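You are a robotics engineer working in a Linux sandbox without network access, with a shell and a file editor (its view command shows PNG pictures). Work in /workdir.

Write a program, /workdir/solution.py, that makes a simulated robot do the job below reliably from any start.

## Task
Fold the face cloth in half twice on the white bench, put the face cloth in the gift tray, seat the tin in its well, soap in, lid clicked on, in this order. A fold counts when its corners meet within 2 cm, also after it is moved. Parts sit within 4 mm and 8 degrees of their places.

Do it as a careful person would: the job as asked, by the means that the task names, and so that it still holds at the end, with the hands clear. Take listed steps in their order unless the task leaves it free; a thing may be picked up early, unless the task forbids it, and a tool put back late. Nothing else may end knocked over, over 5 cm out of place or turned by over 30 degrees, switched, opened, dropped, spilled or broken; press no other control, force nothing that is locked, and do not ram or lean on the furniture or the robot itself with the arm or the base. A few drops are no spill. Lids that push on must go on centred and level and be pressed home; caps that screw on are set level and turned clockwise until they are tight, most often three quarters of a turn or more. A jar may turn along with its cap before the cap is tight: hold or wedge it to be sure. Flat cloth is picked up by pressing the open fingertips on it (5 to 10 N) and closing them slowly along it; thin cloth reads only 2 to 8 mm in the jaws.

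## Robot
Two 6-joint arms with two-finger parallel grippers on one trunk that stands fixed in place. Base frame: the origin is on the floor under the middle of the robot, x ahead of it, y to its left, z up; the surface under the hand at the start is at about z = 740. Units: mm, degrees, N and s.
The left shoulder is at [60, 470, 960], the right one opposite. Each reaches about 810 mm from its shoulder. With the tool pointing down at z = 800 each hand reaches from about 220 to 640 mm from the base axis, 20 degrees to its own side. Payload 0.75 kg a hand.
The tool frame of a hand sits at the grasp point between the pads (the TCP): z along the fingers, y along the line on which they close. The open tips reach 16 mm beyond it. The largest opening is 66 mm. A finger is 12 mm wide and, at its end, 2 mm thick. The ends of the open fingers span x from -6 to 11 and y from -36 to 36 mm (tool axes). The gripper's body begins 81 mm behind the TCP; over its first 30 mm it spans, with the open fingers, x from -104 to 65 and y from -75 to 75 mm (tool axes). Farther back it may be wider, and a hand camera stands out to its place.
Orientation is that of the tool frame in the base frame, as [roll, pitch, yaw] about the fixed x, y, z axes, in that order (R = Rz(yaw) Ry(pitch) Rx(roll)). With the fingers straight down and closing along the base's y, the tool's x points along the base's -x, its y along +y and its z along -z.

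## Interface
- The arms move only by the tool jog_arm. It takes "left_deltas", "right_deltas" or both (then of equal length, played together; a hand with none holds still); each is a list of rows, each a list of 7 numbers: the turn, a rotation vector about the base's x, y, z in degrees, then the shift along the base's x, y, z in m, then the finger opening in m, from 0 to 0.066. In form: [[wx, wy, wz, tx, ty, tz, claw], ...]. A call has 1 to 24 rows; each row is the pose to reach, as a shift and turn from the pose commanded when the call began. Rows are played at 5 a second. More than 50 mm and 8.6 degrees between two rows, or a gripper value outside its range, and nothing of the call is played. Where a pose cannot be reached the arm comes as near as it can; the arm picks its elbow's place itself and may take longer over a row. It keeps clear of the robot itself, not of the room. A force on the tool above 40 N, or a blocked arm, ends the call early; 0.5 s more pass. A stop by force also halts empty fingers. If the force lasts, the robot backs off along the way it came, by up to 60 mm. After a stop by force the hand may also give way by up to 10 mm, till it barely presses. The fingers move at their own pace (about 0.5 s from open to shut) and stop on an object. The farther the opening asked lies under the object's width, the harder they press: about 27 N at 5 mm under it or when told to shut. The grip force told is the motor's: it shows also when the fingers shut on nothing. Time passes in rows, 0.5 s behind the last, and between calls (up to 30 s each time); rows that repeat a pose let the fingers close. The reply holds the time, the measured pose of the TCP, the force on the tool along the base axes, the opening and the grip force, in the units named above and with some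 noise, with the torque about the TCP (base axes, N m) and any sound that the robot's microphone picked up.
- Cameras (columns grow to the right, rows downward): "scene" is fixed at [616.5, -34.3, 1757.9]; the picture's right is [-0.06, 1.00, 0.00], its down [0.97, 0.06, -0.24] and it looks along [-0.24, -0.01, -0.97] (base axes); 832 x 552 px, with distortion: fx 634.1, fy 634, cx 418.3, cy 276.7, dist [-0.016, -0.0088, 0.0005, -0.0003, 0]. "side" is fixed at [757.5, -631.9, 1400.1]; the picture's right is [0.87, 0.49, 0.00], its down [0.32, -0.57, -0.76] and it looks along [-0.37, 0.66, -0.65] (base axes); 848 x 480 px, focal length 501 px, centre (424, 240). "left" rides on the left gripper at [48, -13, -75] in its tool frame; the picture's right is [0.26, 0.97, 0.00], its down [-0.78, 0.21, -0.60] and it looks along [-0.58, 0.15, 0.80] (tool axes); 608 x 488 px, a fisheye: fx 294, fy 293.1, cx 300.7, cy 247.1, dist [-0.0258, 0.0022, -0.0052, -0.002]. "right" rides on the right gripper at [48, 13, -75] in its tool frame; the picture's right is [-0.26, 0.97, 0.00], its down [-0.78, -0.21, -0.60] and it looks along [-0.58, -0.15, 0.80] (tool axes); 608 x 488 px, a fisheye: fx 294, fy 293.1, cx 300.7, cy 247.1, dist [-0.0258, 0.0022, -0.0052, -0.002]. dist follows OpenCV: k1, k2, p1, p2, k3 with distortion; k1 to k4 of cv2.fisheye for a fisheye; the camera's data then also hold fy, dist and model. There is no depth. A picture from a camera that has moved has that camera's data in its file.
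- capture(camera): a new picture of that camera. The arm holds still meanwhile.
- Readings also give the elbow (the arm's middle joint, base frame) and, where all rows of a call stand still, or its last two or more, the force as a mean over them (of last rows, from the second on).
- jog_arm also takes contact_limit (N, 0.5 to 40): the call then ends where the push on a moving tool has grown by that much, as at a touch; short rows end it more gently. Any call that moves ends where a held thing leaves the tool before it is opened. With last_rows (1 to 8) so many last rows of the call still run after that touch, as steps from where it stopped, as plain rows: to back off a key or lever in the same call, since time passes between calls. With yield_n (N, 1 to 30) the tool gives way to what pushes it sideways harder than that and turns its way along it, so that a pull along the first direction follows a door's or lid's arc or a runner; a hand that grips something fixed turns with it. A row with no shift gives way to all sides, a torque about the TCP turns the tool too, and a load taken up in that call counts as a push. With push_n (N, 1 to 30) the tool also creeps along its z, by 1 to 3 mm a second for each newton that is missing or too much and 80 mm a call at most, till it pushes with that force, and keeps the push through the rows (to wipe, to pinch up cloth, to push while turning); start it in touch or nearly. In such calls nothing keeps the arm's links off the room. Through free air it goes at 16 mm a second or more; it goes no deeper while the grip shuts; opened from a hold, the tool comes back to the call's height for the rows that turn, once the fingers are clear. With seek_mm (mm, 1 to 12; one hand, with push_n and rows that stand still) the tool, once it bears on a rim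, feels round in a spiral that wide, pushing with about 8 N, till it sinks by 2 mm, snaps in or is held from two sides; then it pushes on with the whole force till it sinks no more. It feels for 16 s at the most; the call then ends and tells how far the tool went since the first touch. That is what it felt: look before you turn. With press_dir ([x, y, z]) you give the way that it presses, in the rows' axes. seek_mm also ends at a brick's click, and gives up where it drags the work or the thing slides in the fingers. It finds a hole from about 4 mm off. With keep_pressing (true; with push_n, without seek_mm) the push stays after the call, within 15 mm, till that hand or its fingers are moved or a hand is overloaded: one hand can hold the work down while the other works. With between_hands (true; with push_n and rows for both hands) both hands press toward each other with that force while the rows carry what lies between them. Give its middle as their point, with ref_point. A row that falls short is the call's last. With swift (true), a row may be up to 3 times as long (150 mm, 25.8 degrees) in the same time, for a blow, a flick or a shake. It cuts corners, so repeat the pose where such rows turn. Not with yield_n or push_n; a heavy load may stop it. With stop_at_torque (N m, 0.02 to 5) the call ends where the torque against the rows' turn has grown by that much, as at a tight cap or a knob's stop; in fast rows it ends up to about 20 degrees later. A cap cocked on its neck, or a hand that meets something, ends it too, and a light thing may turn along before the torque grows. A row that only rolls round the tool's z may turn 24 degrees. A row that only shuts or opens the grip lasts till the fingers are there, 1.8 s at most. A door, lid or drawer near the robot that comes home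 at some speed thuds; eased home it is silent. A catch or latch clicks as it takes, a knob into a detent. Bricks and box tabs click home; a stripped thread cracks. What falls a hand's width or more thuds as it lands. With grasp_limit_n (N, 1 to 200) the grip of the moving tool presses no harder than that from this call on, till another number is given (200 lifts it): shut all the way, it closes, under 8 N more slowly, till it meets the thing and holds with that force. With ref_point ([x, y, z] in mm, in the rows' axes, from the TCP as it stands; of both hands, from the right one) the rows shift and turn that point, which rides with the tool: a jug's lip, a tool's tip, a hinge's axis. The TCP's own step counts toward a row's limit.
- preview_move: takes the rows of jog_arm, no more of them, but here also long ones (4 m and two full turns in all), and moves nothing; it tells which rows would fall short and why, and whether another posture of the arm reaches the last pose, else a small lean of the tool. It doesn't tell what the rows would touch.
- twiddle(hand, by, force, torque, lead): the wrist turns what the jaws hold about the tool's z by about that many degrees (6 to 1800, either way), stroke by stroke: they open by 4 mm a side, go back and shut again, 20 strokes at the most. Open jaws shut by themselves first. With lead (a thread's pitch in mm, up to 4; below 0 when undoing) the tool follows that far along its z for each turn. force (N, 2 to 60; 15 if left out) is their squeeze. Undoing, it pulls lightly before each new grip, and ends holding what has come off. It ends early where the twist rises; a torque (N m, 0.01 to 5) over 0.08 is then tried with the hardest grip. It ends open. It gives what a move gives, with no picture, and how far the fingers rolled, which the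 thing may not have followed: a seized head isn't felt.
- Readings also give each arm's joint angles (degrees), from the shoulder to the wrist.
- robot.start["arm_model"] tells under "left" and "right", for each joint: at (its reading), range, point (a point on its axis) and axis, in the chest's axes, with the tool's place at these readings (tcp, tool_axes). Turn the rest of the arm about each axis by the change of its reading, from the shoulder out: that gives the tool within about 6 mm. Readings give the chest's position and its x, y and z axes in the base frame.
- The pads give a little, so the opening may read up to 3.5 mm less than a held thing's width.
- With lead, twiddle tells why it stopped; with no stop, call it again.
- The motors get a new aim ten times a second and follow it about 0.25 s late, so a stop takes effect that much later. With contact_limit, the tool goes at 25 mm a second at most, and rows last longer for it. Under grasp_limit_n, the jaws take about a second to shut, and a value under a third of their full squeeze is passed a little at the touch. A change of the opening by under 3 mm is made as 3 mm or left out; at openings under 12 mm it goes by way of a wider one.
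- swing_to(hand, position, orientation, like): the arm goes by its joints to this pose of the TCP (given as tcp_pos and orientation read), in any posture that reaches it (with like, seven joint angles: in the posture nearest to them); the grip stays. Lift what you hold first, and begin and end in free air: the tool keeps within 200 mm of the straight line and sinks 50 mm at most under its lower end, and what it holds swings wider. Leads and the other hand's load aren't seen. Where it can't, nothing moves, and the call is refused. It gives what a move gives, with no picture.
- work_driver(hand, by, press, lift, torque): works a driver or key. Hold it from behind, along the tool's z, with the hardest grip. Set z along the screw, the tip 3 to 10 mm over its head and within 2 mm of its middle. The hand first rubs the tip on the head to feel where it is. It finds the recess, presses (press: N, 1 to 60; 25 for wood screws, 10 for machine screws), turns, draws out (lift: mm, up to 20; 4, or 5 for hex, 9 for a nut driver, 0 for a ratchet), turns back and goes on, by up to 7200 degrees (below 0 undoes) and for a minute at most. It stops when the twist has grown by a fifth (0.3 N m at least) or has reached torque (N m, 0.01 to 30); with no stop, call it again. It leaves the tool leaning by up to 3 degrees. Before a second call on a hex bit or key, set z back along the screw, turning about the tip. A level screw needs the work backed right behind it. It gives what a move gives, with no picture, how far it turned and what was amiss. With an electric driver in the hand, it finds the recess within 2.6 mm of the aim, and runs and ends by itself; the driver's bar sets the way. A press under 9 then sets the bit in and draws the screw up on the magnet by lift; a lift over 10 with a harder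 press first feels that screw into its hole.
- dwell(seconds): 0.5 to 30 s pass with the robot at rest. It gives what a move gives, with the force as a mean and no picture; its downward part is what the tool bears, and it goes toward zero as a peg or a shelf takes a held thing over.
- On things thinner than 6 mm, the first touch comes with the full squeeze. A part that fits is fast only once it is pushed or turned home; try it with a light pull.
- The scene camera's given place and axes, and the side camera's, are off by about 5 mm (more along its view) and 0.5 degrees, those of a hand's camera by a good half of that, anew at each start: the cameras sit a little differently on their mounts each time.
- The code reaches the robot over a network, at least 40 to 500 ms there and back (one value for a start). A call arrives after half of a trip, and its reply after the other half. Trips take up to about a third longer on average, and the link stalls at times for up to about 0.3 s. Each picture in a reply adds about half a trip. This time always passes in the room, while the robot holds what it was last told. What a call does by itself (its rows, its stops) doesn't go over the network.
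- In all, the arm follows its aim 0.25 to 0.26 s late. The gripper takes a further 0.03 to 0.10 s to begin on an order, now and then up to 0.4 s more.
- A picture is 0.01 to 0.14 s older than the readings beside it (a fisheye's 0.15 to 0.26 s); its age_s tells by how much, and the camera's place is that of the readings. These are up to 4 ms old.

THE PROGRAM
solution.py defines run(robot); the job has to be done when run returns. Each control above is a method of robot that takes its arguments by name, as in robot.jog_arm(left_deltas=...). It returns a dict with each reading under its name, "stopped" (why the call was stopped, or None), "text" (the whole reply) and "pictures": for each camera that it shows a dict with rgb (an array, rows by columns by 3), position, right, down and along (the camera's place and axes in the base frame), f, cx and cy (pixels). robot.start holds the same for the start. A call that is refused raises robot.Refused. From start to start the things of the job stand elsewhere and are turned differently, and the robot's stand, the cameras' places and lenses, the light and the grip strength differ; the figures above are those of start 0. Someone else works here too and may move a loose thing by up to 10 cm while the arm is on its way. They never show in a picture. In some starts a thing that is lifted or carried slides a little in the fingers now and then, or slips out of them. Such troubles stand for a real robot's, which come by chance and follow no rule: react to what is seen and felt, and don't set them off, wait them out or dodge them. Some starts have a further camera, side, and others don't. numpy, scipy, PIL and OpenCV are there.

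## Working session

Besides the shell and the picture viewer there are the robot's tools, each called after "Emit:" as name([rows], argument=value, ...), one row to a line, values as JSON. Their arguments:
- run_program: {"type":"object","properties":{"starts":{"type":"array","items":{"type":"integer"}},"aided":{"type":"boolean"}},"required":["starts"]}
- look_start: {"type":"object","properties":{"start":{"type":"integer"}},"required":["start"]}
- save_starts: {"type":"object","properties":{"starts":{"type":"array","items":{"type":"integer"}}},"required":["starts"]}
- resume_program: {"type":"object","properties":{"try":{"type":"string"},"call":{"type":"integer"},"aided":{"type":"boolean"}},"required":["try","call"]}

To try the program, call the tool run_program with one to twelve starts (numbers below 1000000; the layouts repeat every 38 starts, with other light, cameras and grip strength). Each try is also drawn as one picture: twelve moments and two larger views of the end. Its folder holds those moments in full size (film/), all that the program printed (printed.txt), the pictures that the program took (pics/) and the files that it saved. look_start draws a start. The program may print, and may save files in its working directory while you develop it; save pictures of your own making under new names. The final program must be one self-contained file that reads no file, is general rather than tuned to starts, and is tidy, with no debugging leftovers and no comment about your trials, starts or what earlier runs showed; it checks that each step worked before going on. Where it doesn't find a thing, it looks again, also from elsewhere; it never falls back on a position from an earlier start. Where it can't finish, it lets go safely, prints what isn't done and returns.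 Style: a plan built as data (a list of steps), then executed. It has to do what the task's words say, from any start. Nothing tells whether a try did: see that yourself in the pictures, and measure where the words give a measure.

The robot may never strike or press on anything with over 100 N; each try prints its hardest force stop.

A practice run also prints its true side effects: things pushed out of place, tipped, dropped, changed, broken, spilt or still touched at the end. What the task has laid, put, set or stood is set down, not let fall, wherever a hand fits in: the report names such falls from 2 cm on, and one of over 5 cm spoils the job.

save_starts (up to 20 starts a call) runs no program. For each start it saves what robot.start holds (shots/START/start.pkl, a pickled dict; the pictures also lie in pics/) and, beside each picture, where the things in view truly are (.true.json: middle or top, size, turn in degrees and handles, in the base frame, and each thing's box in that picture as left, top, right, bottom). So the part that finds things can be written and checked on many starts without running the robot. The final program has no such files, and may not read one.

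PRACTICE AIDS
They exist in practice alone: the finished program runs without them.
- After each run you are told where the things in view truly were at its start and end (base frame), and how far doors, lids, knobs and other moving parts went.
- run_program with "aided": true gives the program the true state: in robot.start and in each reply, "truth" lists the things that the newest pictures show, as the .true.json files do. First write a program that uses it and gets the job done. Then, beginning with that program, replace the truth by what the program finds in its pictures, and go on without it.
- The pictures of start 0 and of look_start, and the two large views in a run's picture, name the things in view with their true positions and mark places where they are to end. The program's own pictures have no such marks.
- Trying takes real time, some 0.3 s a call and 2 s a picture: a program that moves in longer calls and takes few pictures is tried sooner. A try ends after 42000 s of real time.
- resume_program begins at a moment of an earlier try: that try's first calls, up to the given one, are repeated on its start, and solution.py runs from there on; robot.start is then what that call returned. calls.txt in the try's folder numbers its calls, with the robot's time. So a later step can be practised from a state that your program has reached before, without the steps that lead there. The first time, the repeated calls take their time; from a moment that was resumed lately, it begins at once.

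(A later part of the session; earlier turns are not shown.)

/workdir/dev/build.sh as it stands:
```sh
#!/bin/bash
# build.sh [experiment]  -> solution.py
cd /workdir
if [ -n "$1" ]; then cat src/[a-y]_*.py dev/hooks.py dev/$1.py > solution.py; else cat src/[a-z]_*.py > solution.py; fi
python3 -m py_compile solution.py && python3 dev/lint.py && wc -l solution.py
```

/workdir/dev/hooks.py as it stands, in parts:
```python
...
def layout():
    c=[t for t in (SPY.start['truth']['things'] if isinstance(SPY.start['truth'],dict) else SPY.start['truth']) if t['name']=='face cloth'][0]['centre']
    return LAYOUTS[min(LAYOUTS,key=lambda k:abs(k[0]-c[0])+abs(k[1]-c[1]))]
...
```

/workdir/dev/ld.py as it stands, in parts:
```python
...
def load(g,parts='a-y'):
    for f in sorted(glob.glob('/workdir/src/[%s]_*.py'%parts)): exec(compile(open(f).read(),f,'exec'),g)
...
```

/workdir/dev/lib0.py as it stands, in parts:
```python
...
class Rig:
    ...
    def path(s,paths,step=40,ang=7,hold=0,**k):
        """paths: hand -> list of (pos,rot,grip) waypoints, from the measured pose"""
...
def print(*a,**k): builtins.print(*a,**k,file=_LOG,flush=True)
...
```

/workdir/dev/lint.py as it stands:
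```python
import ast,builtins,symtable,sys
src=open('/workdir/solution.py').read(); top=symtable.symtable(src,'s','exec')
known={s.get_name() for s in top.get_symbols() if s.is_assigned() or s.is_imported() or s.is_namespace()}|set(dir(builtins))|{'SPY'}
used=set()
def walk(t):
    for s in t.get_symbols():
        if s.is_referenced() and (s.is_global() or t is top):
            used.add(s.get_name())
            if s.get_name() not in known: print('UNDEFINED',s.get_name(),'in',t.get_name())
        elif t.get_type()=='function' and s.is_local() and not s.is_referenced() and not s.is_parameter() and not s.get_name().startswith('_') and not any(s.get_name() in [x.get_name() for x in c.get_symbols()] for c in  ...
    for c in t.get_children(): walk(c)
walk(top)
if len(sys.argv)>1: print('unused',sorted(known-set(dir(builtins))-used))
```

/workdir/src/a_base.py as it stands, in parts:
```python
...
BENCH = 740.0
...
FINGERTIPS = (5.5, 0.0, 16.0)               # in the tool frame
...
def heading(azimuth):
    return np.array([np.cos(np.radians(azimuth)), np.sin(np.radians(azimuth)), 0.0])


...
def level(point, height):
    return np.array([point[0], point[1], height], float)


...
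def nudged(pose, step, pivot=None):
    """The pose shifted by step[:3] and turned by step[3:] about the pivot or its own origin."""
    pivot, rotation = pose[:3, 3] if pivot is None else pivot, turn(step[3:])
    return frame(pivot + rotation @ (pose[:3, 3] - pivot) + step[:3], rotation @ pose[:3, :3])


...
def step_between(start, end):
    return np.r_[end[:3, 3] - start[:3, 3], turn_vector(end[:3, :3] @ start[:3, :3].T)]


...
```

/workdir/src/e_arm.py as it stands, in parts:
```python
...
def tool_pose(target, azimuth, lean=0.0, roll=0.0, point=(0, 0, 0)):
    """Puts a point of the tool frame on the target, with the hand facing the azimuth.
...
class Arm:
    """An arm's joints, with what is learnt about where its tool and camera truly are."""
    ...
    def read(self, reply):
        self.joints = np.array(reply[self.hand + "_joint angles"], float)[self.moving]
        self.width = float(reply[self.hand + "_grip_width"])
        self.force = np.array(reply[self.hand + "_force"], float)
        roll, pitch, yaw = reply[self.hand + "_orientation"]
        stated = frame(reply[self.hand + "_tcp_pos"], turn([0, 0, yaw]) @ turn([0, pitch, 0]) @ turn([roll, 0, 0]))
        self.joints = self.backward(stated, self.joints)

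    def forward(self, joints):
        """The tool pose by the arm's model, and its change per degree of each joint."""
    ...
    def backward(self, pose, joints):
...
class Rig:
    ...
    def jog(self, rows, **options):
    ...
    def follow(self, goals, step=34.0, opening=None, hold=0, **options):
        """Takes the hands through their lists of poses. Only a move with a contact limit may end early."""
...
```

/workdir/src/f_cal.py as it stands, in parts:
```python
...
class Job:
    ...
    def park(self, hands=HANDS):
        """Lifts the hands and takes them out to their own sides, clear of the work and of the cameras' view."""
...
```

```bash
cd /workdir; cut -c1-260 runs/018_start0/out.txt | sed -n '14,200p' | grep -v capture | sed 's/jog_arm //; s/, .press_dir.: \[0, 0, -1\]//' | head -150
```

```text
## spot tin true [322.7 313.2 760. ] tilt 0 in tray [ -81.8 -247.1   34. ] tips-top [-4.2  6.7 68.4] q [  18.    4.  129.   23.   49. -107.] fit-true [ 1.3 -0.5 -0.2] tilt 0.1 sup 0.74 seen 1.00
14 t 23.7  l n4 [326.4 312.3 803.2] F[ 1.1 -0.1  3.1] w66.0 
15 t 24.9  l n2 [324.8 313.7 800.1] F[-4.6  1.6  1.6] w66.0 
16 t 26.0  l n2 [330.9 311.8 803.2] F[-2.2  0.6 -3.2] w66.0 
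## hover tin true [322.7 313.2 760. ] tilt 0 in tray [ -81.8 -247.1   34. ] tips-top [ 2.6 -0.5 14.5] q [  20.   14.  130.   27.   38. -113.] fit-true [ 0.8 -0.4  0.3] tilt 0.3 sup 0.82 seen 1.00
18 t 28.1  l n5 [331.7 311.8 776.3] F[1.1 0.2 2.6] w66.0 
19 t 29.2  l n2 [328.1 312.6 775.2] F[ 0.3 -1.3  2.7] w66.0 
20 t 30.9 {'grasp_limit_n': 14.0} l n2 [328.1 312.7 775. ] F[-1.  0.  1.] w51.2 
## gripped tin true [321.7 313.2 760. ] tilt 0 in tray [ -81.7 -248.1   34. ] tips-top [  0.4  -0.5 -13.5] q [  20.   19.  131.   32.   34. -119.] fit-true [ 1.8 -0.4  0.3] tilt 0.3 sup 1.00 seen 1.00
21 t 32.2  l n3 [329.4 311.8 814.7] F[ 0.4  1.5 -5.2] w51.2 
22 t 37.0  l n20 [554.6  94.5 803.4] F[-11.3   8.4   1. ] w51.0 
## held tin true [547.7 101.2 785. ] tilt 3 in tray [109.8  -4.4  59. ] tips-top [  0.7  -0.7 -13.1] q [38. 53. 56. -2. 53.  1.] fit-true [ 0.9 -0.3  0.6] tilt 2.5 sup 0.81 seen 0.72
## well [-0.8  0.1  0.9] sup 0.97 seen 0.26 | 1.00 0.29
miss [  2.2  -1.7 -10.7] [  2.1  -1.6 -10.7  -2.1  -1.4  -0.2]
24 t 39.1  l n4 [559.3  89.8 796.7] F[ 2.3 -3.1  1.5] w51.0 
## held tin true [553.7  96.2 778. ] tilt 0 in tray [114.3   2.   52. ] tips-top [  0.4  -0.4 -13.3] q [38. 53. 57. -1. 49.  1.] fit-true [ 0.6 -0.   0.5] tilt 0.6 sup 0.84 seen 0.72
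## well [-0.6  0.4  0.7] sup 0.97 seen 0.31 | 0.98 0.46
miss [-2.8  2.8 -3.8] [-2.7  2.8 -3.8  0.2  0.5 -0.2]
26 t 40.9  l n3 [555.4  92.7 790.1] F[ 3.3 -4.4  1. ] w51.0 
## held tin true [549.7  99.2 771. ] tilt 0 in tray [111.6  -2.3  45. ] tips-top [  0.2  -0.6 -13.1] q [38. 54. 59. -1. 48.  0.] fit-true [ 0.5 -0.3  0.7] tilt 0.2 sup 0.80 seen 0.72
## well [-1.8  0.3  0.8] sup 0.93 seen 0.15 | 0.00 0.04
miss [-0.1  0.1  3.2] [-0.1  0.1  3.2 -0.2 -0.1  0.4]
28 t 42.6  l n3 [554.4  94.4 787.1] F[ 7.3 -5.7 -1.5] w51.0 
## held tin true [548.7 100.2 768. ] tilt 1 in tray [110.7  -3.4  42. ] tips-top [ -0.   -0.2 -12.9] q [37. 53. 59. -1. 48.  0.] fit-true [0.2 0.1 0.8] tilt 0.5 sup 0.73 seen 0.72
## well [-1.6  0.2  1. ] sup 0.93 seen 0.14 | 0.00 0.00
miss [ 1.3 -1.5  6.1] [ 1.2 -1.5  6.1  0.  -0.5  0. ]
30 t 44.4  l n3 [555.7  95.5 789.7] F[-2.8  2.2 -3.4] w51.0 
## held tin true [549.7 102.2 771. ] tilt 1 in tray [108.6  -2.5  45. ] tips-top [  0.4  -0.9 -13.3] q [37. 53. 59. -1. 48.  0.] fit-true [ 0.6 -0.6  0.4] tilt 0.7 sup 0.74 seen 0.72
## well [-1.8  0.3  1.2] sup 0.83 seen 0.17 | 0.08 0.10
miss [-0.3 -2.6  3.8] [-0.3 -2.5  3.8 -0.5 -0.4  0.1]
32 t 46.2  l n3 [555.   94.2 788.7] F[ 9.2 -6.4 -3.8] w51.0 
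## held tin true [549.7 100.2 770. ] tilt 0 in tray [110.6  -2.4  44. ] tips-top [  0.2  -0.3 -13.2] q [37. 53. 59. -1. 48.  1.] fit-true [0.5 0.  0.5] tilt 0.2 sup 0.77 seen 0.73
## well [-1.7  0.4  1. ] sup 0.93 seen 0.14 | 0.00 0.03
miss [-0.  -1.2  4.5] [-0.  -1.2  4.5  0.1 -0.2 -0.2]
34 t 48.0  l n3 [555.4  93.1 793.3] F[-0.5  0.4 -3.7] w51.0 
35 t 49.3  l n3 [557.6  91.  793.9] F[ 3.7 -1.7  1.6] w51.0 
36 t 52.7 {'push_n': 9, 'seek_mm': 5} l n6 [560.2  88.9 776.3] F[ 0.8 -0.5  3.1] w50.4 stopped in row 6 (left hand): it sank and bears again, or is held from two sides; the commanded pose is now the measured one
time: 52.7
left_tcp_pos: [560.2, 88.9, 776.3]
left_orientation: [179.0, 21.5, 142.3]
left_force: [0.8, -0.5, 3.1]
left_mean force: [-1.59, 1.6, 5.35]
left_ft_torque: [-0.17, 0.06, -0.07]
left_grip_width: 50.4
left_finger_force: 13.2
left_joint angles: [37.6, 55.3, 0.0, 58.3, -1.4, 45.0, 0.8]
left_elbow: [282.1, 299.2, 1082.1]
right_tcp_pos: [337.1, -482.3, 971.8]
right_orientation: [178.6, -1.3, 179.6]
right_force: [0.0, 1.2, -0.6]
right_mean force: [-0.54, 0.13, 0.22]
right_ft_torque: [-0.02, 0.01, 0.01]
right_grip_width: 66.0
right_finger_force: 0.0
right_joint angles: [-3.5, -11.7, 0.0, 120.1, 1.4, 73.1, -3.6]
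right_elbow: [56.9, -470.1, 1266.0]
left joints allow a turn about the tool's z of: [170.0, -170.0]
the left tool went since the first touch: [1.5, -1.4, -6.6]
chest position: [-0.0, -0.0, 960.0]
chest axes: [[1.0, 0.0, 0.0001], [0.0, 1.0, 0.0], [-0.0001, 0.0, 1.0]]
stopped in row 6 (left hand): it sank and bears again, or is held from two sides; the commanded pose is now the measured one
## pushed tin true [553.7  95.2 759. ] tilt 0 in tray [113.4   0.9  33. ] tips-top [  1.6  -1.1 -14.7] q [38. 55. 58. -1. 45.  1.] fit-true [ 1.9 -0.8 -1. ] tilt 1.5 sup 1.00 seen 1.00
37 t 54.6 {'push_n': 1} l n6 [561.7  88.  776.5] F[-1.2  1.8  3.6] w50.4 
38 t 55.9  l n3 [562.3  87.3 776. ] F[ 2.4 -1.8  3.9] w58.5 
## opened tin true [555.7  95.2 759. ] tilt 0 in tray [112.3   1.8  33. ] tips-top [  2.   -2.8 -15. ] q [38. 55. 58. -2. 44.  1.] nofit
39 t 57.2  l n3 [562.5  86.6 789.5] F[ 0.2  0.2 -4.6] w58.5 
40 t 58.7  l n4 [560.   91.5 840.8] F[ 11.  -10.1  -2.8] w65.5 
41 t 60.0  l n2 [554.7  95.2 832.3] F[11.1 -8.3 -3.2] w65.5 
## seated tin true [555.7  95.2 759. ] tilt 0 in tray [112.3   1.8  33. ] tips-top [-6.1  5.4 41.2] q [37. 48. 61. -1. 50.  1.] fit-true [ 0.5 -0.4  1. ] tilt 0.1 sup 0.85 seen 1.00
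43 t 64.0  l n13 [349.6 477.5 987. ] F[ 6.7 -1.2  0.6] w65.5 
spots {'tin': [array([558.,  96., 771.]), array([456., 546., 771.]), array([192., 464., 771.]), array([192., 506., 771.])], 'soap': [array([358., 202., 767.]), array([370., 204., 767.]), array([360., 214., 767.]), array([366., 192., 767.])], 'lid': [array([308
45 t 69.2  l n18 [362.9 203.  857.6] F[-4.8  3.4  0.5] w65.5 
## spot soap true [358.7 205.2 758. ] tilt 0 in tray [  19.9 -204.    30. ] tips-top [-2.   0.4 72.1] q [ 33.  16. 113.  24.  47. -85.] fit-true [ 0.8 -0.7 -1.5] tilt 3.6 sup 1.00 seen 1.00
47 t 71.2  l n4 [361.3 204.6 798. ] F[ 1.6 -0.9  2.2] w65.5 
48 t 72.3  l n2 [362.8 207.  796. ] F[-5.2  2.3  2.1] w65.5 
49 t 73.5  l n2 [366.4 206.1 797.8] F[-3.6  2.5  1.7] w65.5 
## hover soap true [369.7 167.2 758. ] tilt 0 in tray [  56.8 -189.8   30. ] tips-top [-8.4 40.  12.6] q [ 32.  23. 116.  33.  36. -97.] fit-true [-10.4  38.8  -2.2] tilt 3.1 sup 0.05 seen 1.00
!! the soap has moved
51 t 75.0  l n2 [366.7 205.6 798. ] F[-3.2  2.   2.2] w65.5 
52 t 79.5  l n19 [350.  480.  972.3] F[ 0.3  1.  -4.3] w65.5 
spots {'tin': [array([558.,  96., 771.]), array([454., 546., 771.]), array([192., 506., 771.]), array([192., 464., 771.])], 'soap': [array([370., 164., 767.]), array([372., 176., 767.]), array([382., 166., 767.]), array([360., 172., 767.])], 'lid': [array([308
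54 t 84.9  l n19 [380.3 163.1 856.9] F[-6.5  5.6  1. ] w65.5 
## spot soap true [369.7 167.2 758. ] tilt 0 in tray [  56.8 -189.8   30. ] tips-top [ 4.4 -0.5 71.5] q [ 36.  22. 103.  22.  50. -81.] fit-true [ 0.4 -0.  -1.1] tilt 3.5 sup 1.00 seen 1.00
56 t 86.9  l n4 [376.5 164.6 795.7] F[ 0.2 -0.8  2.6] w65.5 
57 t 88.0  l n2 [376.  167.9 794.6] F[ 4.7 -3.6 -1.9] w65.5 
58 t 89.1  l n2 [376.4 168.4 796.5] F[ 4.2 -2.2 -3.4] w65.5 
## hover soap true [369.7 167.2 758. ] tilt 0 in tray [  56.8 -189.8   30. ] tips-top [ 1.1  3.2 11.3] q [ 35.  28. 107.  30.  40. -92.] fit-true [ 0.7 -1.1 -1.1] tilt 1.9 sup 0.84 seen 1.00
60 t 91.2  l n5 [376.9 163.  775.8] F[-4.2  4.5  3.2] w65.5 
61 t 92.4  l n2 [377.4 162.6 773.2] F[-5.   5.1  2.2] w65.5 
62 t 95.3 {'grasp_limit_n': 10.0} l n2 [377.1 161.6 772.7] F[-3.5  4.5  2. ] w42.4 
## gripped soap true [371.7 167.2 758. ] tilt 0 in tray [  56.6 -187.8   30. ] tips-top [ -0.4  -1.7 -12.7] q [ 38.  32. 105.  22.  38. -84.] fit-true [-1.3 -1.1 -1.1] tilt 1.9 sup 1.00 seen 1.00
63 t 96.9  l n4 [376.5 160.  815.1] F[-0.2  0.5 -4.9] w42.4 
64 t 101.5  l n19 [557.  95. 819.] F[-10.6   7.8   0.6] w42.4 
## held soap true [550.7 101.2 802. ] tilt 2 in tray [106.7  -3.7  74. ] tips-top [  0.7  -0.1 -12.9] q [38. 52. 56. -3. 54.  2.] fit-true [ 1.5  0.1 -0.7] tilt 4.2 sup 0.84 seen 0.74
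## well [ 1.3 -0.1  0.7] sup 0.69 seen 0.36 | 0.46 0.45
miss [  2.4  -5.1 -10.6] [  2.2  -4.8 -10.6  -2.9  -3.   -0.6]
66 t 103.4  l n4 [560.4  87.6 806.7] F[ 6.  -4.2  0.1] w42.4 
## held soap true [554.7  94.2 789. ] tilt 5 in tray [113.4   0.9  61. ] tips-top [  1.   -1.  -12.8] q [38. 52. 59. -2. 47.  1.] fit-true [ 1.7 -0.8 -0.3] tilt 0.9 sup 0.80 seen 0.76
## well [ 2.3 -0.9  0.6] sup 0.67 seen 0.36 | 0.79 0.52
miss [-0.2  1.6  1.9] [-0.3  1.6  1.9 -0.4 -0.8  0.3]
68 t 105.2  l n3 [557.9  91.  796.9] F[10.3 -8.3 -4.1] w42.4 
## held soap true [552.7  97.2 779. ] tilt 4 in tray [110.5  -1.4  51. ] tips-top [  0.5  -0.5 -12.4] q [38. 52. 61. -2. 45.  1.] fit-true [ 3.8 -0.7 -0.1] tilt 5.5 sup 0.56 seen 0.74
## well [0.9 0.  1.1] sup 0.79 seen 0.28 | 0.64 0.28
miss [-2.5 -0.1 12.3] [-2.9  0.2 11.8 -3.5 -4.3  0.3]
70 t 107.1  l n4 [555.   92.9 807.8] F[11.  -6.5 -4. ] w42.4 
## held soap true [551.7  98.2 790. ] tilt 9 in tray [109.6  -2.5  62. ] tips-top [  0.3  -0.1 -12.8] q [38. 47. 69. -3. 36.  2.] fit-true [ 0.9  0.2 -0.2] tilt 3.4 sup 0.81 seen 0.74
## well [1.  0.4 0.9] sup 0.75 seen 0.33 | 0.72 0.42
miss [ 2.9 -2.8  1.1] [ 3.1 -3.   1.2  2.1  2.6  0.1]
72 t 108.8  l n3 [559.3  90.2 813.9] F[-8.5  8.   2. ] w42.4 
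## held soap true [554.7  96.2 796. ] tilt 7 in tray [111.4   0.7  68. ] tips-top [  1.1  -0.6 -12.7] q [38. 49. 64. -3. 42.  2.] fit-true [ 1.9 -0.5 -0.3] tilt 1.8 sup 0.86 seen 0.74
## well [1.  0.3 0.9] sup 0.83 seen 0.39 | 0.75 0.58
miss [-1.3 -0.1 -4.7] [-1.2 -0.2 -4.7  1.2  1.3 -0.4]
74 t 110.8  l n3 [557.8  88.7 809.4] F[-5.6  3.3  1.5] w42.4 
## held soap true [553.7  94.2 792. ] tilt 6 in tray [113.4  -0.1  64. ] tips-top [  0.6  -0.8 -12.5] q [38. 51. 61. -3. 45.  2.] fit-true [ 1.4 -0.7 -0.1] tilt 0.3 sup 0.84 seen 0.74
## well [ 2.  -1.3  1.5] sup 0.81 seen 0.36 | 0.73 0.52
miss [ 0.9  0.9 -0.4] [ 0.9  0.9 -0.4  0.3  0.  -0.2]
76 t 113.1  l n3 [559.8  88.7 809.6] F[-8.8  7.9  0.9] w42.4 
77 t 114.6  l n4 [558.9  87.9 795.5] F[-2.5  0.7  2. ] w42.4 
## pushed soap true [554.7  94.2 778. ] tilt 5 in tray [113.4   0.9  50. ] tips-top [  0.   -1.  -12.7] q [38. 52. 61. -3. 44.  2.] fit-true [ 0.8 -0.9 -0.3] tilt 0.1 sup 1.00 seen 1.00
78 t 116.1  l n3 [559.4  89.3 794.9] F[-3.6  2.1  2.9] w51.5 
## opened soap true [554.7  94.2 760. ] tilt 0 in tray [113.4   0.9  32. ] tips-top [0.6 0.6 4.7] q [38. 52. 61. -3. 44.  2.] nofit
79 t 117.4  l n3 [561.2  86.8 812.8] F[ 7.6 -6.5 -4. ] w51.5 
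80 t 118.7  l n3 [557.9  88.3 829.7] F[ 0.2 -0.8 -4. ] w66.0 
## seated soap true [554.7  94.2 760. ] tilt 0 in tray [113.4   0.9  32. ] tips-top [-1.6 -0.6 39.6] q [38. 49. 60. -1. 49.  0.] fit-true [ 7.1 -2.4 -0.1] tilt 9.8 sup 0.52 seen 1.00
82 t 122.6  l n13 [354.1 476.6 993.5] F[ 6.2 -0.5  0.3] w66.0 
spots {'tin': [array([454., 546., 771.]), array([456., 572., 771.]), array([192., 506., 771.]), array([192., 464., 771.])], 'soap': [array([558.,  96., 767.]), array([546.,  98., 767.]), array([550.,  86., 767.]), array([554., 108., 767.])], 'lid': [array([308
84 t 128.1  l n20 [310.4 133.  848.8] F[-4.6  6.2  1.3] w66.0 
## spot lid true [310.7 130.2 752. ] tilt 10 in tray [  98.8 -245.3   18.5] tips-top [-5.9  6.8 75. ] q [ 45.  19. 109.  23.  47. -84.] fit-true [ 0.5 -0.8 -0.2] tilt 10.2 sup 0.86 seen 1.00
86 t 130.1  l n4 [307.3 123.5 790.5] F[ 0.8 -0.4  2.8] w66.0 
87 t 131.2  l n2 [310.2 125.8 786.9] F[-1.3  2.1  0.6] w66.0 
88 t 132.3  l n2 [308.9 124.5 787.3] F[-0.7 -0.1 -3.6] w66.0 
## hover lid true [310.7 130.2 752. ] tilt 10 in tray [  98.8 -245.3   18.5] tips-top [-3.4 -0.  12.1] q [ 51.  25. 116.  18.  25. -80.] fit-true [ 0.5 -0.4  0.8] tilt 10.3 sup 0.88 seen 1.00
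90 t 134.3  l n4 [312.2 124.5 766.6] F[-4.   5.3  2.2] w66.0 
91 t 136.0 {'grasp_limit_n': 18.0} l n2 [313.1 124.  766.3] F[-3.9  3.8  3.7] w56.4 
## gripped lid true [310.7 129.2 752. ] tilt 10 in tray [  99.8 -245.2   18.5] tips-top [ 0.5 -0.1 -8.8] q [ 51.  28. 115.  19.  22. -82.] fit-true [0.5 0.6 0.8] tilt 10.3 sup 1.00 seen 1.00
92 t 137.5  l n4 [314.2 125.3 804.6] F[-1.   0.7 -3.8] w56.4 
93 t 142.2  l n20 [563.2  88.  809.7] F[-9.1  7.   1. ] w56.4 
## held lid true [557.7  94.2 794. ] tilt 1 in tray [113.1   3.9  60.5] tips-top [ 0.2 -0.3 -8.7] q [38. 55. 52. -3. 55.  2.] fit-true [ 0.6 -0.2  1. ] tilt 1.6 sup 0.94 seen 0.92
## well [1.  0.  0.8] sup 0.85 seen 0.33 | 0.76 0.42
miss [-3.3  1.8 -9.7] [-3.4  2.  -9.7 -1.6 -0.1 -0.2]
95 t 144.3  l n4 [559.7  87.4 795.1] F[ 9.  -6.3  1.2] w56.4 
## held lid true [553.7  93.2 779. ] tilt 1 in tray [114.4  -0.   45.5] tips-top [ 0.3  0.2 -8.4] q [38. 55. 55. -2. 51.  2.] fit-true [0.7 0.4 1.4] tilt 0.8 sup 0.89 seen 0.92
## well [0.9 0.1 0.7] sup 0.81 seen 0.22 | 0.50 0.15
miss [0.4 2.3 4.8] [ 0.4  2.4  4.8 -0.8 -0.2 -0.3]
97 t 146.1  l n3 [558.3  89.9 795.6] F[11.2 -9.4 -1.9] w56.4 
## held lid true [552.7  95.2 780. ] tilt 0 in tray [112.5  -1.2  46.5] tips-top [-0. -0. -9.] q [38. 54. 56. -1. 50.  0.] fit-true [0.4 0.2 0.7] tilt 0.4 sup 0.94 seen 0.92
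## well [0.8 0.1 0.9] sup 0.85 seen 0.21 | 0.42 0.15
miss [1.6 0.4 4.7] [ 1.5  0.4  4.7 -0.2 -0.3  0.4]
99 t 148.0  l n3 [557.1  91.3 795.7] F[10.7 -9.2 -4.7] w56.4 
## held lid true [551.7  97.2 780. ] tilt 0 in tray [110.6  -2.4  46.5] tips-top [ 0.1 -0.2 -8.9] q [37. 54. 57. -1. 50.  0.] fit-true [0.5 0.  0.9] tilt 0.7 sup 0.96 seen 0.92
```

```bash
cd /workdir; cat > dev/t41.py <<'E'
import sys; sys.path.insert(0,'/workdir/dev')
from ld import *
G={}; load(G); globals().update(G)
def track(run,hand='left'):
    d=pickle.load(open('/workdir/runs/%s/log.pkl'%run,'rb')); a=Arm(hand,d['start']); cmd=a.forward(a.joints)[0]; qc=a.joints.copy(); out=[]
    for n,(name,k,r) in enumerate(d['log'],1):
        if name!='jog_arm': continue
        q0=a.joints.copy(); qc0=qc.copy(); path=[]
        for row in k.get(hand+'_deltas',[]):
            p=nudged(cmd,np.r_[np.array(row[3:6])*1000,row[:3]]); qc=a.backward(p,qc); path.append(qc)
        if path: cmd=p
        a.read(r)
        out.append(dict(n=n,t=r['time'],q0=q0,q=a.joints.copy(),qc0=qc0,qc=qc.copy(),path=np.array(path),push='push_n' in k,stopped=r['stopped'],F=np.array(r[hand+'_force']),T=np.array(r[hand+'_ft_torque']),J=a.forward(a.joints)[1],w=a.width,k=k))
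        if r['stopped'] or 'push_n' in k: cmd=a.forward(a.joints)[0]; qc=a.joints.copy()
    return out
if __name__=='__main__':
    f=lambda v:' '.join('%5.2f'%x for x in v)
    for e in track(sys.argv[1]):
        if not len(e['path']) or not int(sys.argv[2])<=e['n']<=int(sys.argv[3]): continue
        tau=e['J'][:3].T@e['F']*57.3/1000+e['J'][3:].T@e['T']
        print('%3d n%2d dc'%(e['n'],len(e['path'])),f(np.clip(e['qc']-e['qc0'],-9.99,9.99)),'|dq',f(np.clip(e['q']-e['q0'],-9.99,9.99)),'|e',f(e['qc']-e['q']),'|tau',f(tau),'P' if e['push'] else '')
E
python3 dev/t41.py 018_start0 1 80
```

```text
  1 n12 dc -9.99 -9.75  9.99 -0.03 -9.99 -9.99 |dq -9.99 -9.99  9.99  0.72 -9.99 -9.99 |e  0.31  0.92 -0.06 -0.75 -0.37  0.65 |tau  0.16 -0.55 -0.71  0.10  0.02  0.04 
  3 n 8 dc  9.99  9.99 -9.99 -1.11 -9.99  2.99 |dq  9.99  9.99 -9.99 -0.30 -9.99  2.55 |e  0.47  0.55 -1.36 -1.56 -0.15  1.08 |tau -0.08  0.18  2.31  0.11  1.44  0.11 
  5 n 7 dc  9.99 -6.70  9.99 -9.99 -2.09  9.99 |dq  9.99 -5.63  9.27 -9.99 -2.78  9.99 |e  0.30 -0.52 -0.26 -0.04  0.54  0.58 |tau  0.02  0.33 -1.67 -0.26 -1.07 -0.01 
  7 n10 dc -9.99  9.99 -9.99  9.99  9.99 -9.99 |dq -9.99  9.99 -9.99  9.99  9.99 -9.99 |e  0.21  0.10 -0.78 -1.24 -0.39  0.52 |tau  0.15  0.79  2.63 -0.17  1.52  0.05 
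  9 n11 dc -9.99 -9.99  9.99 -9.99  9.74  9.99 |dq -9.99 -9.99  9.99 -9.99  9.52  9.99 |e -0.01 -0.56  0.61 -1.03 -0.17  1.13 |tau  0.35  0.01 -2.03  0.20 -1.39 -0.07 
 12 n20 dc  9.99  9.99  9.72  9.99 -9.99 -9.99 |dq  9.99  9.99  9.99  9.99 -9.99 -9.99 |e  0.79 -0.02  0.15 -0.32 -2.30  0.04 |tau  0.34  0.44  2.28 -0.22  1.21  0.04 
 14 n 4 dc  1.51  9.31  2.46  5.15 -9.99 -7.13 |dq  1.55  8.69  2.20  4.88 -9.99 -7.05 |e  0.75  0.60  0.42 -0.06 -2.28 -0.04 |tau -0.15 -1.03 -0.94  0.12 -0.10  0.02 
 15 n 2 dc -0.41  0.58 -0.88 -0.61  0.33  0.69 |dq -0.07  0.66 -0.17 -0.45  0.36 -0.15 |e  0.41  0.52 -0.29 -0.22 -2.31  0.80 |tau  0.34  0.28  1.84 -0.17  0.96 -0.04 
 16 n 2 dc -0.02 -0.88 -0.67 -0.18 -0.21  0.86 |dq  0.01 -0.03 -0.99 -0.36  0.30  0.97 |e  0.39 -0.33  0.03 -0.03 -2.82  0.68 |tau  0.28  1.24  1.46 -0.30  0.28 -0.12 
 18 n 5 dc -0.17  5.70  1.39  4.79 -4.61 -5.62 |dq  0.02  4.74  0.57  3.78 -5.07 -3.81 |e  0.20  0.63  0.85  0.98 -2.37 -1.13 |tau -0.24 -0.92 -0.79  0.10 -0.10  0.03 
 19 n 2 dc -0.29  0.06  0.17  0.43  0.52 -1.33 |dq -0.30  0.19  0.24  0.65  0.65 -1.70 |e  0.20  0.50  0.78  0.76 -2.49 -0.76 |tau  0.25 -1.02 -0.80  0.23 -0.06  0.03 
 20 n 2 dc  0.00  0.00  0.00  0.00  0.00  0.00 |dq -0.02  0.03  0.01  0.03 -0.03 -0.05 |e  0.22  0.46  0.77  0.73 -2.46 -0.70 |tau  0.17 -0.36  0.04  0.00  0.03 -0.08 
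 21 n 3 dc  0.57 -8.59 -1.57 -6.25  7.11  7.72 |dq  0.01 -7.00 -0.86 -4.81  6.64  6.09 |e  0.78 -1.13  0.06 -0.70 -1.99  0.94 |tau -0.47  1.54  0.96 -0.38 -0.25 -0.02 
 22 n20 dc  9.99  9.99 -9.99 -9.99  9.99  9.99 |dq  9.99  9.99 -9.99 -9.99  9.99  9.99 |e -0.06  0.45 -2.18 -0.84  0.91  0.45 |tau  0.02  1.50  3.63  0.07  2.54  0.06 
 24 n 4 dc -0.30 -0.17  2.99  1.04 -5.18 -0.69 |dq -0.17  0.16  1.70  0.89 -4.78 -0.42 |e -0.18  0.12 -0.90 -0.69  0.52  0.18 |tau  0.59 -1.48 -1.55  0.19 -0.74  0.08 
 26 n 3 dc -0.12 -0.20  1.04  0.26 -0.29 -0.40 |dq -0.07 -0.02  1.19  0.30 -0.38 -0.82 |e -0.23 -0.07 -1.04 -0.72  0.61  0.60 |tau  0.90 -1.43 -1.85  0.20 -0.98  0.02 
 28 n 3 dc -0.01 -0.48  0.43  0.14 -0.23  0.38 |dq -0.20 -0.01  0.58  0.53 -0.37 -0.06 |e -0.04 -0.54 -1.20 -1.11  0.75  1.04 |tau  0.04 -0.57 -2.20  0.00 -1.54  0.03 
 30 n 3 dc  0.40 -0.36 -1.14 -0.49  0.39  0.36 |dq  0.02 -0.03 -0.51 -0.72  0.75  0.30 |e  0.34 -0.86 -1.82 -0.89  0.39  1.10 |tau -0.00  2.62  2.14  0.03  0.79 -0.02 
 32 n 3 dc  0.19 -0.50  0.98  0.07 -0.49  0.30 |dq  0.02 -0.18  0.67  0.47 -0.99  0.09 |e  0.51 -1.19 -1.51 -1.29  0.90  1.31 |tau -0.23  0.39 -2.13 -0.13 -1.90 -0.07 
 34 n 3 dc  0.15 -0.21 -1.14 -0.21  0.60  0.03 |dq  0.16 -0.07 -0.85 -0.41  1.12  0.32 |e  0.49 -1.33 -1.80 -1.09  0.37  1.02 |tau  0.09  2.31  1.37  0.02  0.27 -0.08 
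 35 n 3 dc  0.00  1.54  0.80 -0.02 -0.79  0.04 |dq -0.00 -0.00  0.13  0.11 -1.13 -0.06 |e  0.49  0.21 -1.13 -1.22  0.71  1.13 |tau -0.49 -1.58 -1.66 -0.19 -0.77 -0.08 
 36 n 6 dc  0.00  0.00  0.00  0.00  0.00  0.00 |dq  0.05  2.07 -0.32 -0.25 -2.45  0.08 |e  0.44 -1.86 -0.81 -0.97  3.15  1.05 |tau  0.02 -2.18 -1.42  0.11 -0.46 -0.00 P
 37 n 6 dc  0.00  0.00  0.00  0.00  0.00  0.00 |dq  0.02  0.07 -0.05 -0.20 -0.52 -0.01 |e -0.02 -0.07  0.05  0.20  0.52  0.01 |tau -0.42 -1.67 -0.41 -0.10  0.34 -0.01 P
 38 n 3 dc  0.00  0.00  0.00  0.00  0.00  0.00 |dq  0.02  0.01  0.18 -0.02 -0.60  0.05 |e -0.02 -0.01 -0.18  0.02  0.60 -0.05 |tau  0.02 -2.85 -2.12 -0.04 -0.69 -0.03 
 39 n 3 dc  0.00 -2.96 -1.33  0.16  2.28 -0.11 |dq -0.02 -0.82 -1.31  0.34  2.73 -0.03 |e  0.00 -2.16 -0.20 -0.16  0.15 -0.12 |tau -0.22  2.82  1.53  0.02  0.25  0.05 
 40 n 4 dc -0.53 -5.96  2.83  0.26  3.32 -0.32 |dq -0.23 -6.27  2.17  0.12  3.10 -0.25 |e -0.30 -1.85  0.45 -0.02  0.36 -0.19 |tau  0.89 -0.06 -3.11  0.24 -2.57  0.02 
 41 n 2 dc  0.40  0.05  1.37 -0.14 -0.32 -0.06 |dq -0.01 -0.07  1.53  0.13 -0.26 -0.09 |e  0.11 -1.73  0.29 -0.29  0.30 -0.17 |tau -0.05  0.31 -2.69 -0.00 -2.25  0.00 
 43 n13 dc -9.99 -9.99  9.99 -0.05  9.99 -1.84 |dq -9.99 -9.99  9.99 -0.00  9.99 -1.06 |e -0.78 -0.23  0.90 -0.33 -0.41 -0.94 |tau  0.28 -0.09 -2.14  0.36 -1.44  0.13 
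 45 n18 dc  9.99  9.99 -6.39  9.99 -9.99 -9.99 |dq  9.99  9.99 -5.75  9.99 -9.99 -9.99 |e  0.87 -0.08  0.27 -1.27 -1.52  0.56 |tau  0.17  0.37  2.05 -0.20  1.05  0.06 
 47 n 4 dc -1.41  7.45  4.68  9.47 -9.99 -9.99 |dq -0.61  7.11  4.17  8.77 -9.99 -9.99 |e  0.07  0.26  0.77 -0.57 -1.70 -0.12 |tau -0.15 -1.08 -1.17  0.17 -0.26  0.03 
 48 n 2 dc -0.51  0.39 -0.87  0.20  0.18 -0.34 |dq -0.61  0.37 -0.02  0.72  0.11 -0.88 |e  0.17  0.27 -0.09 -1.08 -1.63  0.42 |tau  0.63  0.03  1.82 -0.12  0.99  0.01 
 49 n 2 dc  0.40  0.02 -0.50 -0.56 -0.09  0.59 |dq  0.00 -0.01 -0.56 -0.67 -0.01  0.63 |e  0.56  0.31 -0.03 -0.97 -1.72  0.38 |tau  0.16  0.03  1.43 -0.17  0.74  0.01 
 51 n 2 dc  0.00  0.00  0.00  0.00  0.00  0.00 |dq  0.01  0.00 -0.02  0.18 -0.08 -0.12 |e  0.55  0.31 -0.00 -1.15 -1.64  0.51 |tau  0.25 -0.14  1.20 -0.12  0.78  0.02 
 52 n19 dc -9.99 -9.99  2.83 -9.99  9.99  9.99 |dq -9.99 -9.99  3.06 -9.99  9.99  9.99 |e -0.48 -0.14 -0.24 -0.24 -0.21 -0.40 |tau -0.22  1.19  1.09 -0.14 -0.10 -0.07 
 54 n19 dc  9.99  9.99 -9.99  9.99 -9.99 -9.99 |dq  9.99  9.99 -9.99  9.99 -9.99 -9.99 |e  0.74 -0.23  0.59 -0.96 -1.65 -0.02 |tau  0.13  0.37  2.73 -0.34  1.51  0.04 
 56 n 4 dc -1.31  6.58  4.98  8.54 -9.99 -9.99 |dq -0.71  6.36  4.59  8.18 -9.99 -9.99 |e  0.14 -0.01  0.98 -0.60 -1.68  0.14 |tau  0.19 -1.20 -0.84  0.21 -0.04  0.01 
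 57 n 2 dc -0.31 -1.16  0.37 -0.16  0.19  0.46 |dq -0.43 -0.04  0.39  0.33  0.14 -0.21 |e  0.25 -1.14  0.96 -1.09 -1.63  0.81 |tau -0.20 -0.08 -1.85  0.14 -0.98 -0.05 
 58 n 2 dc  0.40 -0.46 -0.23 -0.47  0.02  0.67 |dq  0.02 -0.31  0.02 -0.50  0.10  0.87 |e  0.63 -1.28  0.71 -1.06 -1.71  0.61 |tau -0.53  0.73 -1.04 -0.05 -0.88 -0.03 
 60 n 5 dc  3.05  4.69 -2.59 -7.84 -2.42  8.26 |dq  2.78  3.12 -1.84 -7.29 -2.40  6.98 |e  0.90  0.29 -0.04 -1.62 -1.73  1.89 |tau -0.10 -0.21  1.83 -0.22  1.14 -0.02 
 61 n 2 dc  0.12  0.45 -0.25 -0.05  0.20  0.63 |dq  0.05  0.54 -0.43 -0.27  0.14  0.81 |e  0.98  0.19  0.13 -1.39 -1.66  1.72 |tau -0.05  0.32  2.37 -0.29  1.24 -0.04 
 62 n 2 dc  0.00  0.00  0.00  0.00  0.00  0.00 |dq  0.15  0.18 -0.25 -0.20  0.19  0.51 |e  0.82  0.01  0.38 -1.20 -1.85  1.21 |tau -0.32  0.16  1.81 -0.29  0.96 -0.03 
 63 n 4 dc -1.18 -6.88 -0.10  0.30  5.17  0.62 |dq -0.48 -5.67  0.06  0.21  4.82  1.09 |e  0.13 -1.19  0.22 -1.11 -1.51  0.74 |tau -0.06  2.16  1.36 -0.27  0.09 -0.05 
 64 n19 dc -0.31  9.99 -9.99 -9.99  9.99  9.99 |dq  0.07  9.99 -9.99 -9.99  9.99  9.99 |e -0.25  0.17 -1.12 -0.08  0.76 -0.45 |tau  0.07  1.41  3.40  0.11  2.38  0.04 
 66 n 4 dc  0.41 -1.01  5.03  0.61 -8.23 -0.56 |dq  0.01  0.20  2.98  1.13 -6.92 -1.15 |e  0.15 -1.03  0.93 -0.60 -0.54  0.14 |tau -0.22 -1.03 -2.00 -0.05 -1.20  0.03 
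 68 n 3 dc -0.14 -1.02  1.86 -0.43 -1.75  0.51 |dq  0.02 -0.10  2.25 -0.62 -2.25  0.23 |e -0.01 -1.95  0.55 -0.41 -0.04  0.42 |tau  0.32  0.39 -2.55 -0.01 -2.15 -0.08 
 70 n 4 dc  0.34 -4.59  8.50 -0.55 -9.30  1.00 |dq  0.03 -4.46  8.13 -0.46 -8.75  0.74 |e  0.31 -2.07  0.92 -0.50 -0.59  0.67 |tau -0.92  0.69 -2.36 -0.21 -1.73 -0.02 
 72 n 3 dc  0.09  3.65 -7.01  0.13  7.17 -0.05 |dq  0.06  1.63 -5.25 -0.18  5.94  0.63 |e  0.34 -0.06 -0.84 -0.19  0.65 -0.01 |tau -0.73  0.36  2.65 -0.15  1.86 -0.04 
 74 n 3 dc  0.09  1.29 -2.04  0.08  2.53 -0.52 |dq  0.21  1.50 -2.61  0.08  3.10 -0.25 |e  0.21 -0.27 -0.28 -0.19  0.08 -0.28 |tau  0.44  0.09  1.43  0.13  1.12  0.04 
 76 n 3 dc -0.30  0.37 -0.87 -0.27  0.53 -0.19 |dq  0.00  0.34 -0.69 -0.50  0.34 -0.21 |e -0.09 -0.24 -0.46  0.04  0.26 -0.26 |tau -0.57  1.12  3.04 -0.07  2.01 -0.01 
 77 n 4 dc  0.00  1.47  0.85 -0.21 -1.71  0.34 |dq -0.02  1.26  0.40  0.49 -1.68 -0.30 |e -0.07 -0.03 -0.01 -0.66  0.23  0.38 |tau  0.53 -0.80  0.08  0.16  0.34  0.07 
 78 n 3 dc  0.00  0.00  0.00  0.00  0.00  0.00 |dq -0.00  0.02  0.07 -0.58  0.02  0.41 |e -0.07 -0.05 -0.08 -0.08  0.21 -0.03 |tau  0.38 -1.22  0.14  0.04  0.44 -0.06 
 79 n 3 dc -0.00 -2.86 -1.52  0.23  2.58 -0.38 |dq  0.01 -1.10 -1.46  0.44  2.36 -0.22 |e -0.08 -1.81 -0.14 -0.30  0.43 -0.19 |tau  0.24  1.14 -1.36  0.16 -1.43  0.12 
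 80 n 3 dc -0.60 -2.13  0.01  2.01  2.10 -1.26 |dq -0.40 -1.89  0.06  2.11  2.40 -1.49 |e -0.27 -2.05 -0.20 -0.40  0.13  0.03 |tau  0.26  2.33  1.17  0.11  0.10  0.06 
```

```bash
cd /workdir; cat > dev/x10.py <<'E'
def probe(*a): pass
def experiment(job):
    rig=job.rig; arm=rig.left; rng=np.random.default_rng(layout()); job.park()
    r={0:620,20:670,30:500,5:330}[layout()]; az=-35 if r>400 else -105
    pose=tool_pose(level(arm.shoulder+heading(-35)*r,BENCH+150),az,{620:28,670:36,500:18,330:20}[r],point=FINGERTIPS)
    rig.follow({'left':[pose]},hold=3)
    S={'q':arm.joints.copy()}; q0=S['q'].copy(); rec=SPY.extra['rec']=[]
    def cmd(qs,tag):
        before=arm.forward(S['q'])[0]; rows=[]
        for q in qs:
            g=step_between(before,arm.forward(q)[0]); rows.append([*map(float,g[3:]),*map(float,g[:3]/1000),0.066])
        r=rig.jog({'left':rows}); S['q']=qs[-1].copy(); rec.append((tag,np.array(qs),arm.joints.copy(),r['time'],r['left_joint angles'],r['left_force'],r['left_ft_torque']))
    for k in range(130):
        d=rng.normal(size=6)*[.4,.9,.6,.6,.6,.6]*(rng.random(6)<.45)*(k%7!=6); q=S['q']+d; q=np.where(np.abs(q-q0)>2.5,S['q']-d,q)
        cmd([q]*(2 if k%7!=6 else 10),'rand')
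    off=np.array([-1.2,-2.6,-2,1.5,3,-1.5])
    for k in range(5):
        q=q0+rng.normal(size=6)*.4
        for it in range(3):
            cmd([q+off*f for f in(.6,1,1,.75,.5,.3,.15,.05,0,0)],'ilc')
        cmd([q+np.array([0,1.5,.8,0,-1.7,0])*f for f in(.33,.66,1,1)],'down')
    amp=np.array([.5,1.4,1.0,.4,.4,.4])
    for k in range(12):
        q=q0+rng.normal(size=6)*.5
        cmd([q+amp*f for f in(1,1,-.85,-.85,.7,.7,-.55,-.55,.4,.4,-.25,-.25,.1,0,0)],'dither')
E
dev/build.sh x10
```

```text
1337 solution.py
```

Emit:
run_program(starts=[0,20,30,5], aided=true)

```text
start 0: the program ran to its end; ended at 220 s after 149 calls; force stops 0; side effects: none; picture: runs/019_start0/film.png
truly, at the start (base frame, mm): face cloth middle [528.0, -172.0, 743.0], its own corners [[333.0, -66.0, 743.0], [420.0, -355.0, 743.0], [712.0, -274.0, 743.0], [626.0, 15.0, 743.0]], 100% lying open; white bench top [680.0, 190.0, 740.0], turned -90.0 degrees; gift tray top [572.0, 247.0, 745.0], turned -95.0 degrees; gift tray middle [569.0, 210.0, 754.0], turned -95.0 degrees; soap tin middle [330.0, 313.0, 760.0], turned -129.0 degrees; round soap middle [366.0, 205.0, 758.0], turned 90.0 degrees; soap tin lid middle [318.0, 130.0, 752.0], turned -172.0 degrees; tin board middle [366.0, 205.0, 743.0], turned -90.0 degrees; folded yellow t-shirt middle [504.0, 556.0, 775.0], turned -89.0 degrees
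truly, at the end (base frame, mm): face cloth middle [528.0, -172.0, 743.0], its own corners [[333.0, -66.0, 743.0], [420.0, -355.0, 743.0], [712.0, -274.0, 743.0], [626.0, 15.0, 743.0]], 100% lying open; white bench top [680.0, 190.0, 740.0], turned -90.0 degrees; gift tray top [572.0, 247.0, 745.0], turned -95.0 degrees; gift tray middle [569.0, 210.0, 754.0], turned -95.0 degrees; soap tin middle [330.0, 313.0, 760.0], turned -129.0 degrees; round soap middle [366.0, 205.0, 758.0], turned 90.0 degrees; soap tin lid middle [318.0, 130.0, 752.0], turned -172.0 degrees; tin board middle [366.0, 205.0, 743.0], turned -90.0 degrees; folded yellow t-shirt middle [504.0, 556.0, 775.0], turned -89.0 degrees
<run_path>.Trouble: move refused: row 1 steps farther than a row can; nothing moved

start 20: the program ran to its end; ended at 257 s after 164 calls; force stops 0; side effects: none; picture: runs/019_start20/film.png
truly, at the start (base frame, mm): face cloth middle [559.0, -143.0, 743.0], its own corners [[406.0, 17.0, 743.0], [400.0, -285.0, 743.0], [703.0, -296.0, 743.0], [709.0, 6.0, 743.0]], 100% lying open; white bench top [680.0, 190.0, 740.0], turned -90.0 degrees; gift tray top [574.0, 229.0, 745.0], turned -74.0 degrees; gift tray middle [584.0, 192.0, 754.0], turned -74.0 degrees; soap tin middle [312.0, 326.0, 759.0], turned -169.0 degrees; round soap middle [355.0, 216.0, 758.0], turned 87.0 degrees; soap tin lid middle [351.0, 126.0, 752.0], turned 87.0 degrees; tin board middle [355.0, 216.0, 743.0], turned -93.0 degrees; folded yellow t-shirt middle [503.0, 556.0, 775.0], turned -89.0 degrees; folded yellow t-shirt middle [520.0, 561.0, 755.0], turned -91.0 degrees; shirt board middle [510.0, 560.0, 743.0], turned -90.0 degrees
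truly, at the end (base frame, mm): face cloth middle [559.0, -143.0, 743.0], its own corners [[406.0, 17.0, 743.0], [400.0, -285.0, 743.0], [703.0, -296.0, 743.0], [709.0, 6.0, 743.0]], 100% lying open; white bench top [680.0, 190.0, 740.0], turned -90.0 degrees; gift tray top [574.0, 229.0, 745.0], turned -74.0 degrees; gift tray middle [584.0, 192.0, 754.0], turned -74.0 degrees; soap tin middle [312.0, 326.0, 759.0], turned -169.0 degrees; round soap middle [355.0, 216.0, 758.0], turned 87.0 degrees; soap tin lid middle [351.0, 126.0, 752.0], turned 87.0 degrees; tin board middle [355.0, 216.0, 743.0], turned -93.0 degrees

start 30: the program ran to its end; ended at 251 s after 164 calls; force stops 0; side effects: none; picture: runs/019_start30/film.png
truly, at the start (base frame, mm): face cloth middle [464.0, -2.0, 743.0], its own corners [[292.0, 138.0, 743.0], [324.0, -163.0, 743.0], [626.0, -136.0, 743.0], [594.0, 164.0, 743.0]], 100% lying open; white bench top [630.0, 340.0, 740.0], turned -90.0 degrees; gift tray top [490.0, 397.0, 745.0], turned -89.0 degrees; gift tray middle [491.0, 359.0, 754.0], turned -89.0 degrees; soap tin middle [282.0, 424.0, 760.0], turned 153.0 degrees; round soap middle [316.0, 355.0, 758.0], turned 90.0 degrees; soap tin lid middle [275.0, 254.0, 752.0], turned -152.0 degrees; tin board middle [316.0, 355.0, 743.0], turned -90.0 degrees; folded yellow t-shirt middle [454.0, 706.0, 775.0], turned -89.0 degrees; folded yellow t-shirt middle [471.0, 711.0, 755.0], turned -91.0 degrees; shirt board middle [460.0, 710.0, 743.0], turned -90.0 degrees
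truly, at the end (base frame, mm): face cloth middle [464.0, -2.0, 743.0], its own corners [[292.0, 138.0, 743.0], [324.0, -163.0, 743.0], [626.0, -136.0, 743.0], [594.0, 164.0, 743.0]], 100% lying open; white bench top [630.0, 340.0, 740.0], turned -90.0 degrees; gift tray top [490.0, 397.0, 745.0], turned -89.0 degrees; gift tray middle [491.0, 359.0, 754.0], turned -89.0 degrees; soap tin middle [282.0, 424.0, 760.0], turned 153.0 degrees; round soap middle [316.0, 355.0, 758.0], turned 90.0 degrees; soap tin lid middle [275.0, 254.0, 752.0], turned -152.0 degrees; tin board middle [316.0, 355.0, 743.0], turned -90.0 degrees

start 5: the program ran to its end; ended at 259 s after 164 calls; force stops 0; side effects: none; picture: runs/019_start5/film.png
truly, at the start (base frame, mm): face cloth middle [569.0, -114.0, 743.0], its own corners [[411.0, 41.0, 743.0], [414.0, -261.0, 743.0], [718.0, -263.0, 743.0], [714.0, 39.0, 743.0]], 100% lying open; white bench top [730.0, 290.0, 740.0], turned -90.0 degrees; gift tray top [622.0, 327.0, 745.0], turned -88.0 degrees; gift tray middle [623.0, 290.0, 754.0], turned -88.0 degrees; soap tin middle [409.0, 383.0, 760.0], turned 87.0 degrees; round soap middle [404.0, 293.0, 758.0], turned 87.0 degrees; soap tin lid middle [399.0, 203.0, 752.0], turned 87.0 degrees; tin board middle [404.0, 293.0, 743.0], turned -93.0 degrees
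truly, at the end (base frame, mm): face cloth middle [569.0, -114.0, 743.0], its own corners [[411.0, 41.0, 743.0], [414.0, -261.0, 743.0], [718.0, -263.0, 743.0], [714.0, 39.0, 743.0]], 100% lying open; white bench top [730.0, 290.0, 740.0], turned -90.0 degrees; gift tray top [622.0, 327.0, 745.0], turned -88.0 degrees; gift tray middle [623.0, 290.0, 754.0], turned -88.0 degrees; soap tin middle [409.0, 383.0, 760.0], turned 87.0 degrees; round soap middle [404.0, 293.0, 758.0], turned 87.0 degrees; soap tin lid middle [399.0, 203.0, 752.0], turned 87.0 degrees; tin board middle [404.0, 293.0, 743.0], turned -93.0 degrees
```

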